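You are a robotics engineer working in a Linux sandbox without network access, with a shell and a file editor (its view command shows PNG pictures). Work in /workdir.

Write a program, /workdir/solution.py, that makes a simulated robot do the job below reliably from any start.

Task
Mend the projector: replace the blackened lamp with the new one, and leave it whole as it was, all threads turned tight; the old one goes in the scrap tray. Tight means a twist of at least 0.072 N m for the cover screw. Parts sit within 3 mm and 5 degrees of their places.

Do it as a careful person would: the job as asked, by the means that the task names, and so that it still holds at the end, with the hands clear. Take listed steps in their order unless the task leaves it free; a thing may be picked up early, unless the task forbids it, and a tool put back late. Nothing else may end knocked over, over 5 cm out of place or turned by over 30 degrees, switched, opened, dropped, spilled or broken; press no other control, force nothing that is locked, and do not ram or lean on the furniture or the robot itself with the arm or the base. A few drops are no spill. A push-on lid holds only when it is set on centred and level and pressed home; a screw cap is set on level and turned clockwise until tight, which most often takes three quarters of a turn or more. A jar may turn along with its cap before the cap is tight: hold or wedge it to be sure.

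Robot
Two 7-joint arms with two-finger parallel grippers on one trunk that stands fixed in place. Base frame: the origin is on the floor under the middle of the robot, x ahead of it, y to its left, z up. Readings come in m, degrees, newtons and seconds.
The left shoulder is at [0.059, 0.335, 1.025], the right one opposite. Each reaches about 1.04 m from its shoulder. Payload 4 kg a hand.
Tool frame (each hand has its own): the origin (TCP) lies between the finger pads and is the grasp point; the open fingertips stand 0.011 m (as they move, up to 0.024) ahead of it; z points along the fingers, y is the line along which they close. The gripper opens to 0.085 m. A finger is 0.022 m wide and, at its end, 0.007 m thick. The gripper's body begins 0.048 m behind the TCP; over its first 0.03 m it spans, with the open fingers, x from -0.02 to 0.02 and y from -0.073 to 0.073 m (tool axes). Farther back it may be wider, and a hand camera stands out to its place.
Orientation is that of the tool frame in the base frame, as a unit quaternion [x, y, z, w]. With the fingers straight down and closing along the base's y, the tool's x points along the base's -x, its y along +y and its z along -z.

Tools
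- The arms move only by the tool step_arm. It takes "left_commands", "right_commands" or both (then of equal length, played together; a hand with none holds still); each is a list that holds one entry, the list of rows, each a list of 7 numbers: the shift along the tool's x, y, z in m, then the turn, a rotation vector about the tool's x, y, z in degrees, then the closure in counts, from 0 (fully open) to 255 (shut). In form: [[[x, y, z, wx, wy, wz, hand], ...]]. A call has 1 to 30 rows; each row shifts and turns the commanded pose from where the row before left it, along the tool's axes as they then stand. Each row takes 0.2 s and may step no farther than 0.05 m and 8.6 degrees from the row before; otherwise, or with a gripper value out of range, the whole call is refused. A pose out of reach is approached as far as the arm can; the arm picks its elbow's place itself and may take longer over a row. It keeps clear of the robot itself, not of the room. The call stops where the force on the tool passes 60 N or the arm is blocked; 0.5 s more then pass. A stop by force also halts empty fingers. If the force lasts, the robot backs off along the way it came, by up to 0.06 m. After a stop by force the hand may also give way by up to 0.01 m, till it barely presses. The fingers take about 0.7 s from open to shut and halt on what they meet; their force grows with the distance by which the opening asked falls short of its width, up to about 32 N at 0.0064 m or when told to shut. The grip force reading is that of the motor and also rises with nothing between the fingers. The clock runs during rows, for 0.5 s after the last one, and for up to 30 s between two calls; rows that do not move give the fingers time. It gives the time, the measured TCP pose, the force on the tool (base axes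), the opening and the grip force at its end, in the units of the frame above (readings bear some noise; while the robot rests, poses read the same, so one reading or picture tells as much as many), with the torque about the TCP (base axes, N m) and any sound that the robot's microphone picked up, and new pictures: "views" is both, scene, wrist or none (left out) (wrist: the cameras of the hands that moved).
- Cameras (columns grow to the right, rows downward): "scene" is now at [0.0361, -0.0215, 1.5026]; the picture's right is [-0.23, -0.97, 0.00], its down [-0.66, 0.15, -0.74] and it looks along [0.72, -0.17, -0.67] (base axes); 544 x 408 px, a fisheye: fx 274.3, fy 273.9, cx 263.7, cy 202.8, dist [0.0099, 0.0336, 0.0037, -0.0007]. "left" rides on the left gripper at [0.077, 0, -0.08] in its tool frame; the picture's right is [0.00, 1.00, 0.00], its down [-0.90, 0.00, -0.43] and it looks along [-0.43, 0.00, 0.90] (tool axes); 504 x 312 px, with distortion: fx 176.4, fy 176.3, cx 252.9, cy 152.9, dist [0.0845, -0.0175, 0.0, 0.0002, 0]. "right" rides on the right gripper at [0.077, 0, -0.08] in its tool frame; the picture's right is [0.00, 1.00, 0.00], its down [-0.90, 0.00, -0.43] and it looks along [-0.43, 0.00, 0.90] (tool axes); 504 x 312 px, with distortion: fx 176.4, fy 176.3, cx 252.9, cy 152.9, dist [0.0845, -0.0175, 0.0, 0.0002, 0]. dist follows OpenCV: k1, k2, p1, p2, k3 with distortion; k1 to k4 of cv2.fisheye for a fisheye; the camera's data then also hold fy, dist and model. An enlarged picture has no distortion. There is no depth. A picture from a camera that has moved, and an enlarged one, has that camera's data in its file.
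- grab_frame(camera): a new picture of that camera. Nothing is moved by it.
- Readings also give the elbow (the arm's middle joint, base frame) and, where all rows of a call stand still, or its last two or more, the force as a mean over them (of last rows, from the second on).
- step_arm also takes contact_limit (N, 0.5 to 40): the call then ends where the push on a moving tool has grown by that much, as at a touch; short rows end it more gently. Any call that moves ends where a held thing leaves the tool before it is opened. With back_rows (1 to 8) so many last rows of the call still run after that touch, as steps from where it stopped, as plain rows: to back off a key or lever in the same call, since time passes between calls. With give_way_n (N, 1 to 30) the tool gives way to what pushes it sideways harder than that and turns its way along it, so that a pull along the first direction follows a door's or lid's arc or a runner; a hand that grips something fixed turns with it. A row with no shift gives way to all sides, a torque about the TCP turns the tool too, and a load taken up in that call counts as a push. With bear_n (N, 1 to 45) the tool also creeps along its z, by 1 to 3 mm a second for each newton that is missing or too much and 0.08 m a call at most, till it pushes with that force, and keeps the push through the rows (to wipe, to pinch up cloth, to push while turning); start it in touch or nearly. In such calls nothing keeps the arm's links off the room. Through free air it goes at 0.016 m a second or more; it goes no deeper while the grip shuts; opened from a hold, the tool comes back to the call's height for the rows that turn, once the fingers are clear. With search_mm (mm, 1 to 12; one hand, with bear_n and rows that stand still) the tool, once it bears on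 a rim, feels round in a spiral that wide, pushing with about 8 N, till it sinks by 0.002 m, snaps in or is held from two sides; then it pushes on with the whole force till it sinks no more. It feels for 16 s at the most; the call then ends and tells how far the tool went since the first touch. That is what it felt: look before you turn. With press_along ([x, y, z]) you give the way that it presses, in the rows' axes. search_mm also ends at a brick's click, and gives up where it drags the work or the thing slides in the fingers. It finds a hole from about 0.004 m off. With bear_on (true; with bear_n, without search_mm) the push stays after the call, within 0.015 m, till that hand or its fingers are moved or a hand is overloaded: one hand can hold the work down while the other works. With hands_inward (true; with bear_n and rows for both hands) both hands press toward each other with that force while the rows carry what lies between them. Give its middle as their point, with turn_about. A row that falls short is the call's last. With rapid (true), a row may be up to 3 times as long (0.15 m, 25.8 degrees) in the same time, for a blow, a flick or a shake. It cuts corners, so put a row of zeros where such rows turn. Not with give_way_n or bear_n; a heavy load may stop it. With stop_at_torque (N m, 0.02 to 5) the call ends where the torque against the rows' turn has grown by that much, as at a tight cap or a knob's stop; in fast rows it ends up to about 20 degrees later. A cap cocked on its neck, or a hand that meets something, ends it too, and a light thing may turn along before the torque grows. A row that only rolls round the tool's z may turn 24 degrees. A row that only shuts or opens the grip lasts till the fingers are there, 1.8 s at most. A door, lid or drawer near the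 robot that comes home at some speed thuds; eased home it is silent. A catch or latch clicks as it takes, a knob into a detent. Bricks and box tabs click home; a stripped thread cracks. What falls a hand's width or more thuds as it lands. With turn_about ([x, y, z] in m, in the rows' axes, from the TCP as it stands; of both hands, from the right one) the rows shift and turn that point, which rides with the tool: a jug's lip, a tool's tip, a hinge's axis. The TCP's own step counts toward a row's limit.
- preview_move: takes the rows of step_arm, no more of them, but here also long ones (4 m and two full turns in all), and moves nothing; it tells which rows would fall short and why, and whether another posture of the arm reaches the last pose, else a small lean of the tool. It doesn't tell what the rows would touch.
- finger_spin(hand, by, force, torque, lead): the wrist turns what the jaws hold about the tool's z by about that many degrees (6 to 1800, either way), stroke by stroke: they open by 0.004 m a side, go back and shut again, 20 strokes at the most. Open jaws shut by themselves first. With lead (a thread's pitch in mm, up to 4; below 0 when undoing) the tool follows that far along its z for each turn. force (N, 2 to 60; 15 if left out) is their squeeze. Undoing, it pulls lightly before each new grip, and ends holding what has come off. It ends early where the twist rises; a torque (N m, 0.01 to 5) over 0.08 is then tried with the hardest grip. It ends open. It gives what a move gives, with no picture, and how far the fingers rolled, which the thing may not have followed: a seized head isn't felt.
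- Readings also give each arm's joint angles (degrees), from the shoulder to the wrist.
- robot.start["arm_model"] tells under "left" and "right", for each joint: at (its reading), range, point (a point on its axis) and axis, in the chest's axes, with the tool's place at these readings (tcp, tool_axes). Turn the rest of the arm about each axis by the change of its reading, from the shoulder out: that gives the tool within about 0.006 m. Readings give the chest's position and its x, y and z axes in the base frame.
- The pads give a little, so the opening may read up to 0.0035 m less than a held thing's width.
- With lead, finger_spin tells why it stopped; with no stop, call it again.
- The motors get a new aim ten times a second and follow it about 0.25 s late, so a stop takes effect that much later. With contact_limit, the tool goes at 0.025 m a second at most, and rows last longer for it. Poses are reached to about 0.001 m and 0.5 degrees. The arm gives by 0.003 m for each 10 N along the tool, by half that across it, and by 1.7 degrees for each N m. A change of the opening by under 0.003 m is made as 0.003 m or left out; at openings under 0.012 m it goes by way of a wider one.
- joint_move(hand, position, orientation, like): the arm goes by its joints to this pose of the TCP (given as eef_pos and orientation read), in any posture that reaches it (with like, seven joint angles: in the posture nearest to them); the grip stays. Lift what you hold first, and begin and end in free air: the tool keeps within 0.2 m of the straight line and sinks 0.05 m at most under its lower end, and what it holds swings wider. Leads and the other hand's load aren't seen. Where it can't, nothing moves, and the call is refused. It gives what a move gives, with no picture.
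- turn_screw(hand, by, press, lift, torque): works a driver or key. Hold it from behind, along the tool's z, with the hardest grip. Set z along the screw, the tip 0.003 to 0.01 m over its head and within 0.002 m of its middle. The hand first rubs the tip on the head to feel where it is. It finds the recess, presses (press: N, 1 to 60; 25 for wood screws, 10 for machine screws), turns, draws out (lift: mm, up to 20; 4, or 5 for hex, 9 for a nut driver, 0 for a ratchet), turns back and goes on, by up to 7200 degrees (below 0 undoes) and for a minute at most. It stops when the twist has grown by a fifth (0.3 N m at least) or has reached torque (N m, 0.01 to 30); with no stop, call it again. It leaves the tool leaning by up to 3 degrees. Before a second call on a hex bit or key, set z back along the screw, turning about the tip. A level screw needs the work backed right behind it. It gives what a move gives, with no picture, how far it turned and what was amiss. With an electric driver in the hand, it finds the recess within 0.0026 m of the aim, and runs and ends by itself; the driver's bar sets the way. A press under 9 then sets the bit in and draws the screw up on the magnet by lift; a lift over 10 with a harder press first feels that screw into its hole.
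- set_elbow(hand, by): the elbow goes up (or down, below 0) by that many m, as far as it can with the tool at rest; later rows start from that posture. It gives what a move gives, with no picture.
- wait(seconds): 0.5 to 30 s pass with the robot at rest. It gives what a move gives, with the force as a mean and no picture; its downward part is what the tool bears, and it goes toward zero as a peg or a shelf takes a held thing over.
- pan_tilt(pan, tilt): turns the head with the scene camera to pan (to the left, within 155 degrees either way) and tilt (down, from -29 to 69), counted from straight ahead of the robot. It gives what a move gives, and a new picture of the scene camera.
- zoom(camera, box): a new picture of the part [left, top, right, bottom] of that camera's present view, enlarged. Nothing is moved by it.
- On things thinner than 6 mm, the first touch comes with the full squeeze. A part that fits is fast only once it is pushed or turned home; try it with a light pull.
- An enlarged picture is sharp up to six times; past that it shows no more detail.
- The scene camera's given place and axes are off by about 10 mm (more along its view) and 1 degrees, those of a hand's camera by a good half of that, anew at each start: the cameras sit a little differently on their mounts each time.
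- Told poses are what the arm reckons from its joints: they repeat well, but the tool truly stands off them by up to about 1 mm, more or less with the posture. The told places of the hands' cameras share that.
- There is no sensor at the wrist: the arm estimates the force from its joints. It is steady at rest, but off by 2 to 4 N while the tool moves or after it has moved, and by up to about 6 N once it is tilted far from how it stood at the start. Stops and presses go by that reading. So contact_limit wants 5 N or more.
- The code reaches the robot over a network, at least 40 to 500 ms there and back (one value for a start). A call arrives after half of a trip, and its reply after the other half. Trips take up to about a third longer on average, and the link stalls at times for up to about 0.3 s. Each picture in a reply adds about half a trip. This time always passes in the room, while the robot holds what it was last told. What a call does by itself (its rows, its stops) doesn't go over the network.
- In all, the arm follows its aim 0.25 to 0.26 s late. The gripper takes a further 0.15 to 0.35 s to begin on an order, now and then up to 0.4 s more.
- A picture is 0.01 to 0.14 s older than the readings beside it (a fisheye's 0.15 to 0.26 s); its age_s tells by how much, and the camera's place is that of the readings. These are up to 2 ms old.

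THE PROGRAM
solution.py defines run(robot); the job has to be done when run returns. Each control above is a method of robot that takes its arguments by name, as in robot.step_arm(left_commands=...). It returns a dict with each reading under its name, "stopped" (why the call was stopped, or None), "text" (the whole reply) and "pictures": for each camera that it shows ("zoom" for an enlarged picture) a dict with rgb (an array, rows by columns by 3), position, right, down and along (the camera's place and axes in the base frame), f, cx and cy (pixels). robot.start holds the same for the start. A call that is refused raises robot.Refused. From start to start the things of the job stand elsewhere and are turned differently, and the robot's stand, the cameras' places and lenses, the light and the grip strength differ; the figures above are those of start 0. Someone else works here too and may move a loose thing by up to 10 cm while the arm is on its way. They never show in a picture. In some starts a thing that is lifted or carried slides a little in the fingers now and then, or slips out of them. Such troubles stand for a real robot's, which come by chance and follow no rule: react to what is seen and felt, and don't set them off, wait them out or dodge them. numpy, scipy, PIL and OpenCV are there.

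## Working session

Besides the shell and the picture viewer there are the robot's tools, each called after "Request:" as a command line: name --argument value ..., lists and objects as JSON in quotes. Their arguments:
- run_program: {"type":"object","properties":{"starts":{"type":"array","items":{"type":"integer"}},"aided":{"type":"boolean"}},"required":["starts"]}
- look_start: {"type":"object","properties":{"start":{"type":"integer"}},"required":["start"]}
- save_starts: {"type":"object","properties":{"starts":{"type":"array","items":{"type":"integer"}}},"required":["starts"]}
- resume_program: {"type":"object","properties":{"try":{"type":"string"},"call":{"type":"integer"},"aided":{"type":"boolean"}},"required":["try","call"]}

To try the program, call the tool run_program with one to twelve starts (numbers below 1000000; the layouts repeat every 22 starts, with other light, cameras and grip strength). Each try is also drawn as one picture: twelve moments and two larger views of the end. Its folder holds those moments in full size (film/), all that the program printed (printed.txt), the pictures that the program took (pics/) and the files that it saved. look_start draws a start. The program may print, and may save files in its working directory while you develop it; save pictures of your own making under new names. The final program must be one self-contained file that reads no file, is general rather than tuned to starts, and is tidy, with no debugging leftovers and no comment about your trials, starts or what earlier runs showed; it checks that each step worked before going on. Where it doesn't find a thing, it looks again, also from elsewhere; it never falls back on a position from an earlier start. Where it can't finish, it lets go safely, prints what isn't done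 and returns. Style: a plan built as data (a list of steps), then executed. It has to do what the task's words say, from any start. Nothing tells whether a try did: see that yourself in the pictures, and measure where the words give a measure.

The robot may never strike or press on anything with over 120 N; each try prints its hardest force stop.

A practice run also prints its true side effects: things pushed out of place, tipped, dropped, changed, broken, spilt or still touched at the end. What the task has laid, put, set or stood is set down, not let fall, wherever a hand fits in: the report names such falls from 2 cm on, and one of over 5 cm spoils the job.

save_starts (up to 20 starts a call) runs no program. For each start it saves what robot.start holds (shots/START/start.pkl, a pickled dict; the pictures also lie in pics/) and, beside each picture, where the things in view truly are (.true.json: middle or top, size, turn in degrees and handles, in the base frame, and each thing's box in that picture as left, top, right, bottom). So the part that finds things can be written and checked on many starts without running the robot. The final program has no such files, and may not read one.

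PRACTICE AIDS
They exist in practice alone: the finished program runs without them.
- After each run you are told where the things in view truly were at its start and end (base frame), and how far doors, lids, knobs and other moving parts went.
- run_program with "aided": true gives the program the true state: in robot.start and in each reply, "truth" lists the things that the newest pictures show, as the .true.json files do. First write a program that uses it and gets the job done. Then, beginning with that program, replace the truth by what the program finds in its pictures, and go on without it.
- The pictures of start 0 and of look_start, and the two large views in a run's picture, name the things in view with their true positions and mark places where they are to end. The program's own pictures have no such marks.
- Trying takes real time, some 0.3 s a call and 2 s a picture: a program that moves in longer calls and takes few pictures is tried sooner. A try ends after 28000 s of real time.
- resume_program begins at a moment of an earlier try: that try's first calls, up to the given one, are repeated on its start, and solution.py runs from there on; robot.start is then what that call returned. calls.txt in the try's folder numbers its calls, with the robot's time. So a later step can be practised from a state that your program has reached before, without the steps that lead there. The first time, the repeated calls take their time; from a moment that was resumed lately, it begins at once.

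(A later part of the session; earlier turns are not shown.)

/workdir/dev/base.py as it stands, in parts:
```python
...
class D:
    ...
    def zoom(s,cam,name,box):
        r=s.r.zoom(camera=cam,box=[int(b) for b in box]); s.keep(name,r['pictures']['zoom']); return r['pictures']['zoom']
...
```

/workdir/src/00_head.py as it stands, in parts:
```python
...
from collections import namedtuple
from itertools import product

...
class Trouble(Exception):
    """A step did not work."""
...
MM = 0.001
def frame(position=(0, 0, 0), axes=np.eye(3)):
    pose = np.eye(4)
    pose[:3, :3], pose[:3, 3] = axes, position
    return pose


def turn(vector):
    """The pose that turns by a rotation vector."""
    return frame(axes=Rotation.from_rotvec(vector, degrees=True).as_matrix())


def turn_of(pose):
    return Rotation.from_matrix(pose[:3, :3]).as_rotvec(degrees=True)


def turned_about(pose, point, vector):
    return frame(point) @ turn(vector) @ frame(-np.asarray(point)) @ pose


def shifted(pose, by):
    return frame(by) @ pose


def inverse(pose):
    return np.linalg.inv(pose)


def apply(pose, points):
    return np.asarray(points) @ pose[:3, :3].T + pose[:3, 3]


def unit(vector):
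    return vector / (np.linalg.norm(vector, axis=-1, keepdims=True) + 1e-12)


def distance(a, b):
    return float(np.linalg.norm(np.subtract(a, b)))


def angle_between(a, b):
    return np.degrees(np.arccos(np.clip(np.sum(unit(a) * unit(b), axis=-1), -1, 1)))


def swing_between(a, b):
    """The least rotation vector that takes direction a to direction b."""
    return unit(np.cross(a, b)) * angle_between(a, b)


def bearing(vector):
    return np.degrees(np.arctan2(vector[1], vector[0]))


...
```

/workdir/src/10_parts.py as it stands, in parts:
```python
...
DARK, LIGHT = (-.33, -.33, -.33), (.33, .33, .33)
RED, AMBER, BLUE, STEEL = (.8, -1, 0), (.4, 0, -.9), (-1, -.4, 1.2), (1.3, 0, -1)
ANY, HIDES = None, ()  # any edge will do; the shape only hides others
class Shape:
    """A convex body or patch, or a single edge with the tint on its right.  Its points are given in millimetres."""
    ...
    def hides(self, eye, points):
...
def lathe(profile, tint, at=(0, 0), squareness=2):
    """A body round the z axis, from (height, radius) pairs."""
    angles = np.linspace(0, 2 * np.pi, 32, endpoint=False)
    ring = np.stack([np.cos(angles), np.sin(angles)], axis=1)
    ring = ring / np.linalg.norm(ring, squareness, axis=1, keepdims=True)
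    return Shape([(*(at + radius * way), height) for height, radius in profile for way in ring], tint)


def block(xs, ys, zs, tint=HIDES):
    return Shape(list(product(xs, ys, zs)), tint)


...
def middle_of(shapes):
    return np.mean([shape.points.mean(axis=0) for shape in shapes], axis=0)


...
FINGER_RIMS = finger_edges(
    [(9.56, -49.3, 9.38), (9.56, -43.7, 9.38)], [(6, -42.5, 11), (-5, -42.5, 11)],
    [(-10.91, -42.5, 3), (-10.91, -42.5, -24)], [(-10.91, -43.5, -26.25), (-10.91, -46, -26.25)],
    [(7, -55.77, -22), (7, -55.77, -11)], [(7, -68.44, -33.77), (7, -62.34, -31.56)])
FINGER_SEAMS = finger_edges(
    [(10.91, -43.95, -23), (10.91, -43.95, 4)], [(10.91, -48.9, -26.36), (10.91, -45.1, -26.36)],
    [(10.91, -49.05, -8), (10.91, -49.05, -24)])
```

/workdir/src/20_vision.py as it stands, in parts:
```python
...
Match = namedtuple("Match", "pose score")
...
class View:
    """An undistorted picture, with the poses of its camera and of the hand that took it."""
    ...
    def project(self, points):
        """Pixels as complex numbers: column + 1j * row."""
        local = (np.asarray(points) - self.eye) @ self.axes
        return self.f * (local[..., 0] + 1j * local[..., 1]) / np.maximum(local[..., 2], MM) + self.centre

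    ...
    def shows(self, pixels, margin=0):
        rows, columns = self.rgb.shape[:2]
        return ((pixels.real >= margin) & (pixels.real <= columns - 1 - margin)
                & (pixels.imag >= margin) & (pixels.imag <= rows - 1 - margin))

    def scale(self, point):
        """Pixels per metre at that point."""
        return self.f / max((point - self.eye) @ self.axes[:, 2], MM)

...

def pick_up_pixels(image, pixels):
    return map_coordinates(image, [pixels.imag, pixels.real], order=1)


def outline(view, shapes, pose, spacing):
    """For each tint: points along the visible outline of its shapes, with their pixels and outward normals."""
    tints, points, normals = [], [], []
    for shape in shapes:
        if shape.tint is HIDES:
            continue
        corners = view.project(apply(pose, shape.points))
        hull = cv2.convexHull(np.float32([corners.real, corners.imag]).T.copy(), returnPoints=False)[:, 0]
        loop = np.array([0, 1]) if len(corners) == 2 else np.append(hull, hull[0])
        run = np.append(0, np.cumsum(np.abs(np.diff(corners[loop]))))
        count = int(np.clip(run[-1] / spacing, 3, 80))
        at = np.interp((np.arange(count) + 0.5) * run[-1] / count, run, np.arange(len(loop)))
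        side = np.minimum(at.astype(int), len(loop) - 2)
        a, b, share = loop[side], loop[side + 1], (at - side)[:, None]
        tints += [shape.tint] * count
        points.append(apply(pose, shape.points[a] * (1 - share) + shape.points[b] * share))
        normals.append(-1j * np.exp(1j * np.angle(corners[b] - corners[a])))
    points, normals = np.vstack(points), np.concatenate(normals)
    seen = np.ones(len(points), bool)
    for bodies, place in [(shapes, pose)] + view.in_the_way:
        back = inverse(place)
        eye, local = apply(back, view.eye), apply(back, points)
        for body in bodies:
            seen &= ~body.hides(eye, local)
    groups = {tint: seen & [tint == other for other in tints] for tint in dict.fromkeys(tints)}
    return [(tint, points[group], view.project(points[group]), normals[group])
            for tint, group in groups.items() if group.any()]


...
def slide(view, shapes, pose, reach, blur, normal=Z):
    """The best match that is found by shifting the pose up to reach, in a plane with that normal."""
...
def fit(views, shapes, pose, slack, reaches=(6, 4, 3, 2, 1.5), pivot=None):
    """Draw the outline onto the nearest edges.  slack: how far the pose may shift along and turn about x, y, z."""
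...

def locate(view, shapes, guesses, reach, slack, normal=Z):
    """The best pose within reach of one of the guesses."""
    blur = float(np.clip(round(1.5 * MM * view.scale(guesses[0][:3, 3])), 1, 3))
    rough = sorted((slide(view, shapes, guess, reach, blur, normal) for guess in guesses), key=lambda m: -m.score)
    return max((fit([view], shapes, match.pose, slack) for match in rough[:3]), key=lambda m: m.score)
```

View /workdir/pics/m.png

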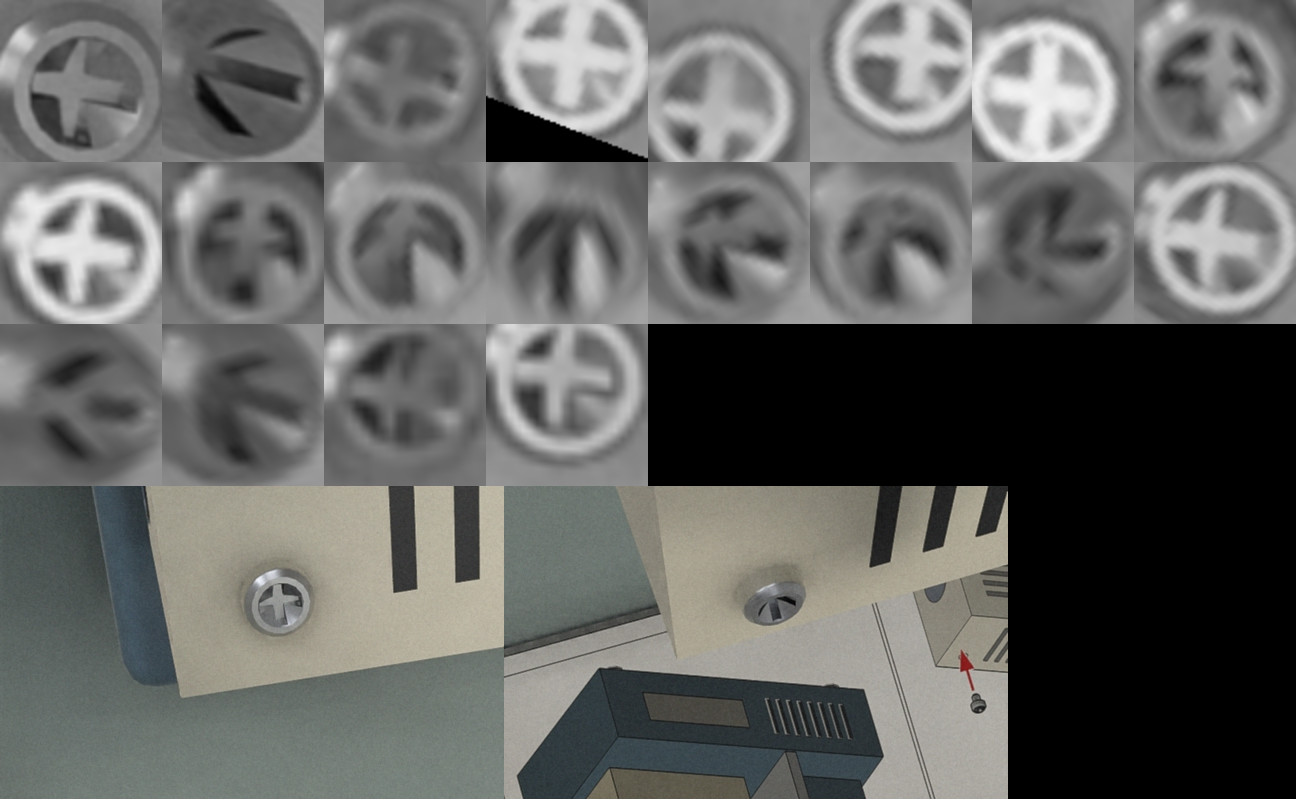

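```bash
cd /workdir && cat >> src/10_parts.py <<'E'

# The projector and all that sits in it share one frame: on the deck, under the middle of the lamp; the lens is to -x.
DECK_HEIGHT, COVER_SKIRT, COVER_TOP, HEAD_HEIGHT = 0.0672, 0.0047, 0.0763, 0.0035
POSTS = [(36.5, 15), (-36.5, -15)]
GATE = block((-73, -66), (-52, 52), (-5, 73))
PROJECTOR = [
    block((-136, 58), (-58, 58), (-57, -5), BLUE), block((-132, -73), (-30, 30), (-5, 59), BLUE), GATE,
    block((-179, -132), (-19, 19), (15, 53), DARK), lathe([(0, 15.1), (12.9, 15.1)], HIDES),
    *[lathe([(0, 4.5), (72, 4.5)], HIDES, at) for at in POSTS]]
DECK = [
    block((-45.4, 45.4), (-23, 23), [0], STEEL), lathe([(12.9, 15.1)], ANY), lathe([(12.9, 8.4)], DARK),
    *[lathe([(72, 4.5)], ANY, at) for at in POSTS], *[shape for shape in PROJECTOR if shape.tint is HIDES]]
COVER = [
    block((-49.9, 49.9), (-27, 27), (-4.7, 76.3), ANY),
    *[block((x - 1.48, x + 1.48), (-16.9, 16.9), [76.3], DARK) for x in 7.755 * np.arange(-2.5, 3)],
    *[block((-33.6, 33.6), [y], (z - 1.6, z + 1.6), DARK) for y in (-27, 27) for z in 42.2 + 8 * np.arange(-2, 3)]]
SHIELD = [lathe([(0, 19.5), (17, 19.5)], DARK), lathe([(17, 19.5), (46, 19.5)], HIDES),
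          lathe([(46, 19.5), (65.2, 19.5), (66, 18.8)], DARK)]
LAMP_BASE = lathe([(0, 6.2), (0.8, 7.75), (16.1, 7.75)], AMBER)
BULB = [(16.1, 9.7), (19, 12.35), (50.2, 12.35), (55.5, 9.2), (57, 3)]
TRAY = [Shape([(sx * x, sy * y, z) for x, y in ((70, 45), (65, 50)) for sx, sy, z in product((-1, 1), (-1, 1), (0, 25))],
              RED)]
LEAFLET = [block((-150, 150), (-210, 210), (-5, 0), LIGHT)]

# The screwdriver, from its tip along z, and the four lands between the slots in a screw's head.
DRIVER = [
    lathe([(0, 1), (1.5, 2.2), (3.4, 2.9), (15.4, 2.9)], DARK), lathe([(15.4, 2.8), (42.5, 2.8)], HIDES),
    lathe([(42.5, 7), (43.8, 12.3), (45.5, 13.7), (54, 12.6)], RED, squareness=2.4),
    lathe([(54, 12.6), (63.3, 16.7), (77.9, 17.4), (88.9, 16.3)], DARK, squareness=2.4),
    lathe([(88.9, 16.3), (90, 14.6), (92.9, 8.8), (95.4, 1)], RED, squareness=2.4)]
CROSS = [Shape([(sx * x, sy * y, 0) for x, y in ((.65, .65), (2.75, .65), (2.4, 1.5), (2, 2), (1.5, 2.4), (.65, 2.75))],
               ANY) for sx, sy in product((-1, 1), (-1, 1))]

# How a thing can rest: its pose over the table, and the turns about the vertical that make it look different.
Stance = namedtuple("Stance", "pose turns")
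# How it is gripped: its width, the height on its axis where the pads go, the fingertips' least distance from what
# it rests on, the directions of the hand's camera from its axis, and the hand's leans, best first.
Hold = namedtuple("Hold", "width height floor_gap headings leans")


def resting(height, turns, pitch=0):
    return Stance(frame(height * Z) @ turn(pitch * Y), turns)


class Part:
    def __init__(self, name, shapes, stances, hold=None):
        self.name, self.shapes, self.stances, self.hold = name, shapes, stances, hold
        self.middle = middle_of(shapes)
        self.radius = max(np.linalg.norm(shape.points - self.middle, axis=1).max() for shape in shapes)
        self.pose = None  # while it is not known, or the part is in a hand

    @property
    def centre(self):
        return apply(self.pose, self.middle)

    def poses_at(self, spot):
        """The ways in which it can rest on a spot of the table, the least turned first."""
        yaw = 0 if self.pose is None else yaw_of(self.pose)
        return [frame(spot) @ turn((yaw + extra) * Z) @ shifted(pose, -apply(pose, self.middle) * [1, 1, 0])
                for pose, turns in self.stances for extra in turns]

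    def is_round(self, pose):
        return is_upright(pose) and len(self.stances[0].turns) == 1

    def slack(self, pose):
        """How far a match may shift and turn it while it rests."""
        return [0.01, 0.01, 0.005, 0, 0, 0 if self.is_round(pose) else 5]

    def boxes(self, pose):
        return [apply(pose, shape.box) for shape in self.shapes if shape.solid]


def yaw_of(pose):
    return bearing(pose[:3, 1]) - 90


def is_upright(pose):
    return pose[2, 2] > 0.95
E
python3 - <<'E'
s=open('/workdir/src/10_parts.py').read()
s=s.replace("""    return np.mean([shape.points.mean(axis=0) for shape in shapes], axis=0)""","""    corners = np.vstack([shape.box for shape in shapes])
    return (corners.min(axis=0) + corners.max(axis=0)) / 2""")
open('/workdir/src/10_parts.py','w').write(s)
E
cat > src/30_arm.py <<'E'


# ---------------------------------------------------------------------------------------------------- the arms

UPPER_ARM, FOREARM, WRIST_TO_TCP, LONGEST_REACH = 0.4207, 0.3144, 0.3095, 0.727
CAMERA_MOUNT = frame((0.077, 0, -0.08)) @ turn(-25.5 * Y) @ turn(90 * Z)
FULL_OPENING, OPENING_PER_COUNT = 0.0853, 0.0003345
HAND = [block((-20, 20), (-73, 73), (-110, -48)), block((-48, 48), (-48, 48), (-310, -78)),
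        block((48, 97), (-20, 20), (-170, -62))]


def fingertips_ahead(opening):
    """How far the fingertips stand ahead of the TCP: they swing forward as they close."""
    return np.sqrt(0.05715 ** 2 - (opening / 2 - 0.0062) ** 2) - 0.0331


@lru_cache
def fingers(opening):
    inner, tip = opening / 2 / MM, fingertips_ahead(opening) / MM
    return [shape for side in (-1, 1) for shape in (
        block((-11, 11), (side * inner, side * (inner + 9)), (tip - 22, tip)),
        block((-13, 13), (side * inner, side * (inner + 24)), (-48, tip - 22)))]


def roll_between(start, goal):
    swung = turn(swing_between(start[:3, 2], goal[:3, 2])) @ start
    return turn_of(inverse(swung) @ goal)[2]


def line(start, goal, step, full_turns=0):
    """Poses along the straight way to the goal; the hand rolls the shortest way, and so many full turns more."""
    swing, roll = swing_between(start[:3, 2], goal[:3, 2]), roll_between(start, goal) + 360 * full_turns
    way = goal[:3, 3] - start[:3, 3]
    count = 1 + int(max(np.linalg.norm(way) / step, np.hypot(np.linalg.norm(swing), roll) / 8))
    return [shifted(turned_about(start, start[:3, 3], share * swing), share * way) @ turn(share * roll * Z)
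            for share in np.arange(1, count + 1) / count]


def arc(start, point, angle, step):
    """Poses along a turn about the vertical through a point."""
    count = 1 + int(abs(angle) / step)
    return [turned_about(start, point, angle * share * Z) for share in np.arange(1, count + 1) / count]


class Arm:
    def __init__(self, robot, name, side):
        self.robot, self.name, self.side = robot, name, side
        self.shoulder = np.array([0.059, 0.335 * side, 1.025])
        self.lens, self.mount = robot.start["pictures"][name], CAMERA_MOUNT
        self.closure = 0
        self.held = self.grip = None  # the part in the fingers, and its pose in the tool frame
        self.read(robot.start)

    def read(self, reply):
        axes = Rotation.from_quat(reply[self.name + "_orientation"]).as_matrix()
        self.pose = frame(reply[self.name + "_eef_pos"], axes)
        self.opening = reply[self.name + "_gripper_width"]
        self.twist = -self.side * reply[self.name + "_joint angles"][6]

    # What it can reach.

    def bearing_to(self, point):
        return bearing(point - self.shoulder)

    def posture(self, pose):
        """With the elbow up: the wrist's distance from the shoulder, its bend and its twist."""
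        span = pose[:3, 3] - WRIST_TO_TCP * pose[:3, 2] - self.shoulder
        reach = np.linalg.norm(span)
        along = (FOREARM ** 2 - UPPER_ARM ** 2 + reach ** 2) / (2 * reach)
        up = unit(Z - span * span[2] / reach ** 2)
        forearm = along * span / reach - np.sqrt(max(FOREARM ** 2 - along ** 2, 0)) * up
        hinge = np.cross(forearm, pose[:3, 2]) @ pose[:3, :3]
        return reach, angle_between(forearm, pose[:3, 2]), np.degrees(np.arctan2(hinge[0], -hinge[1]))

    def strain(self, pose):
        """How near the pose is to the arm's limits: 0 is at ease, and infinity is beyond them."""
        reach, bend, twist = self.posture(pose)
        shares = [(reach - 0.67) / (LONGEST_REACH - 0.67), (0.4 - reach) / 0.1, (bend - 100) / 12, (40 - bend) / 25,
                  (abs(twist) - 110) / 50]
        return np.inf if max(shares) > 1 else float(np.sum(np.maximum(shares, 0) ** 2))

    def drawn_in(self, pose):
        """The pose, brought towards the shoulder as far as is needed to reach it."""
        inward = unit((self.shoulder - pose[:3, 3]) * [1, 1, 0])
        for _ in range(100):
            if self.posture(pose)[0] < LONGEST_REACH:
                break
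            pose = shifted(pose, 3 * MM * inward)
        return pose

    def can_follow(self, poses):
        reply = self.robot.preview_move(**{self.name + "_commands": [self.rows(poses)]})
        return "short" not in reply["text"]

    # Moving.

    def rows(self, poses):
        rows, last = [], self.pose
        for pose in poses:
            change = inverse(last) @ pose
            shift, spin = change[:3, 3].round(4), turn_of(change).round(1)
            rows.append([*shift.tolist(), *spin.tolist(), self.closure])
            last = last @ frame(shift) @ turn(spin)
        return rows

    def still(self):
        return [[0] * 6 + [self.closure]]

    def play(self, rows, **options):
        """Run the rows, and tell whether the arm was stopped on the way."""
        for first in range(0, len(rows), 30):
            reply = self.robot.step_arm(**{self.name + "_commands": [rows[first:first + 30]]}, **options)
            self.read(reply)
            if self.held and self.opening < self.held.hold.width - 0.008:
                lost, self.held = self.held, None
                raise Trouble(f"the {lost.name} slipped out of the fingers")
            if reply["stopped"]:
                return True
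        return False

    def is_at(self, goal, within, degrees):
        error = inverse(self.pose) @ goal
        return np.linalg.norm(error[:3, 3]) < within and np.linalg.norm(turn_of(error)) < degrees

    def move(self, goal, full_turns=0):
        self.play(self.rows(line(self.pose, goal, 0.035, full_turns)) + self.still())
        if not self.is_at(goal, 0.006, 2):
            self.play(self.rows(line(self.pose, goal, 0.02)) + self.still())
        if not self.is_at(goal, 0.02, 6):
            raise Trouble(f"the {self.name} arm did not get where it should")

    def settle(self, goal):
        """Take out what is left of the error at the end of a move."""
        for _ in range(4):
            if self.is_at(goal, 0.4 * MM, 0.3):
                return
            self.play(self.rows(line(self.pose, goal, 0.01)) + self.still(), contact_limit=12)

    def feel_to(self, goal, step=0.005, limit=10):
        """Go slowly towards the goal, and tell whether something was touched."""
        return self.play(self.rows(line(self.pose, goal, step)), contact_limit=limit)

    def touch_down(self, depth, limit=6):
        return self.feel_to(shifted(self.pose, -depth * Z), MM, limit)

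    def pressing(self, force):
        """The options that keep a downward push on the tool through a call."""
        return {"bear_n": force, "press_along": (-Z @ self.pose[:3, :3]).tolist()}

    def travel(self, goal, height):
        """Go up to the height, across and down, turning the wrist the way round that its stops allow."""
        def above(pose):
            return self.drawn_in(shifted(pose, max(height - pose[2, 3], 0) * Z))

        def full_turns():
            return round((self.twist - self.posture(above(goal))[2] - roll_between(self.pose, goal)) / 360)

        if full_turns() or not self.is_at(goal, 0.03, 20):
            if self.pose[2, 3] < height - 0.01:
                self.move(above(self.pose))
            self.move(above(goal), full_turns())
        if not self.is_at(goal, 0.003, 1):
            self.move(goal)

    def open_to(self, opening):
        closure = int(np.clip((FULL_OPENING - opening) / OPENING_PER_COUNT, 0, 255))
        if closure != self.closure:
            self.closure = closure
            self.play(self.still())

    # Seeing.

    def picture(self, left=0, top=0, width=504):
        box = [round(left), round(top), round(left + width), min(round(top + width * 312 / 504), 312)]
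        picture = self.robot.zoom(camera=self.name, box=box)["pictures"]["zoom"]
        told = Rotation.from_matrix(np.stack([picture["right"], picture["down"], picture["along"]], axis=1))
        view = View(picture, frame(self.pose[:3, 3], told.as_matrix() @ CAMERA_MOUNT[:3, :3].T), self.mount)
        view.in_the_way = [(fingers(round(self.opening, 3)), view.hand)]
        return view

    def look(self, point, radius):
        """An enlarged picture of what lies within radius of the point."""
        x, y, depth = apply(inverse(self.pose @ self.mount), point)
        depth = max(depth, 0.02)
        offset, (k1, k2) = complex(x, y) / depth, self.lens["dist"][:2]
        square = min(abs(offset), 1.5) ** 2
        pixel = complex(self.lens["cx"], self.lens["cy"]) + self.lens["f"] * offset * (1 + k1 * square + k2 * square ** 2)
        height = np.clip(2.2 * self.lens["f"] * radius / depth, 52, 312)
        width = height * 504 / 312
        return self.picture(np.clip(pixel.real - width / 2, 0, 504 - width),
                            np.clip(pixel.imag - height / 2, 0, 312 - height), width)

    def calibrate(self):
        """Find how the camera really sits on the hand, from where it sees the open fingers."""
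        self.open_to(FULL_OPENING)
        whole, *close = self.picture(), self.picture(20, 150, 252), self.picture(232, 150, 252)
        for view in [whole, *close]:
            view.in_the_way = []
        hand, along, slack = whole.hand, whole.axes[:, 2], [0.004] * 3 + [0.5] * 3
        match = best(slide(whole, FINGER_RIMS, shifted(hand, depth * along), 0.014, 2, along)
                     for depth in np.linspace(-0.016, 0.016, 9))
        match = fit([whole], FINGER_RIMS, match.pose, slack, (8, 5, 3), whole.eye)
        match = fit(close, FINGER_RIMS + FINGER_SEAMS, match.pose, slack, pivot=whole.eye)
        if match.score < 0.7:
            raise Trouble(f"the {self.name} camera does not show its fingers clearly")
        self.mount = inverse(match.pose) @ whole.camera
E
python3 - <<'E'
s=open('/workdir/src/00_head.py').read()
s=s.replace("from itertools import product","from functools import lru_cache\nfrom itertools import product")
open('/workdir/src/00_head.py','w').write(s)
s=open('/workdir/src/20_vision.py').read()
s=s.replace('''def pick_up_pixels(''','''def best(matches):
    return max(matches, key=lambda match: match.score, default=Match(None, -1))


def ranked(matches):
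    return sorted(matches, key=lambda match: -match.score)


def pick_up_pixels(''')
a=s.index('def locate')
s=s[:a]+'''def locate(view, shapes, guesses, reach, slack):
    """The best match within reach of one of the guesses."""
    blur = float(np.clip(round(1.5 * MM * view.scale(guesses[0][:3, 3])), 1, 3))
    rough = ranked(slide(view, shapes, guess, reach, blur) for guess in guesses)
    return best(fit([view], shapes, match.pose, slack) for match in rough[:2])


def spots_round(centre, radius, spacing):
    ticks = spacing * np.arange(-int(radius / spacing), int(radius / spacing) + 1)
    return centre + np.dstack([*np.meshgrid(ticks, ticks), np.zeros((len(ticks),) * 2)])


def sightings(views, part, centre, radius):
    """Rough matches for a part that rests within radius of a spot, best first.  The last view is the widest."""
    spacing, found = max(part.radius, 0.07), []
    for spot in spots_round(centre, radius + spacing / 2, spacing).reshape(-1, 3):
        poses = part.poses_at(spot)
        middle = apply(poses[0], part.middle)
        margins = [(part.radius + spacing / 2) * view.scale(middle) for view in views[:-1]] + [0]
        view = next((v for v, margin in zip(views, margins) if v.shows(v.project(middle), margin)), None)
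        if view and distance(spot, centre) < radius + spacing / 2 and view.sees(middle[None])[0]:
            blur = float(np.clip(round(0.06 * part.radius * view.scale(middle)), 1, 3))
            hidden, view.in_the_way = view.in_the_way, []
            found += [(view, match) for match in ranked(slide(view, part.shapes, pose, 0.6 * spacing, blur)
                                                        for pose in poses)[:2]]
            view.in_the_way = hidden
    found.sort(key=lambda pair: -pair[1].score)
    distinct = []
    for match in ranked(fit([view], part.shapes, m.pose, part.slack(m.pose), (8, 6, 4, 3, 2)) for view, m in found[:12]):
        if all(distance(match.pose[:3, 3], other.pose[:3, 3]) > 0.012 for other in distinct):
            distinct.append(match)
    return distinct
'''
s=s.replace('''    def scale(self, point):''','''    def sees(self, points, more_in_the_way=()):
        seen = np.ones(len(points), bool)
        for shapes, pose in [*self.in_the_way, *more_in_the_way]:
            back = inverse(pose)
            eye, local = apply(back, self.eye), apply(back, points)
            for shape in shapes:
                seen &= ~shape.hides(eye, local)
        return seen

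    def scale(self, point):''')
a=s.index("    seen = np.ones(len(points), bool)\n    for bodies"); b=s.index("    groups = {")
s=s[:a]+"    seen = view.sees(points, [(shapes, pose)])\n"+s[b:]
open('/workdir/src/20_vision.py','w').write(s)
E
```

```text
(no output)
```

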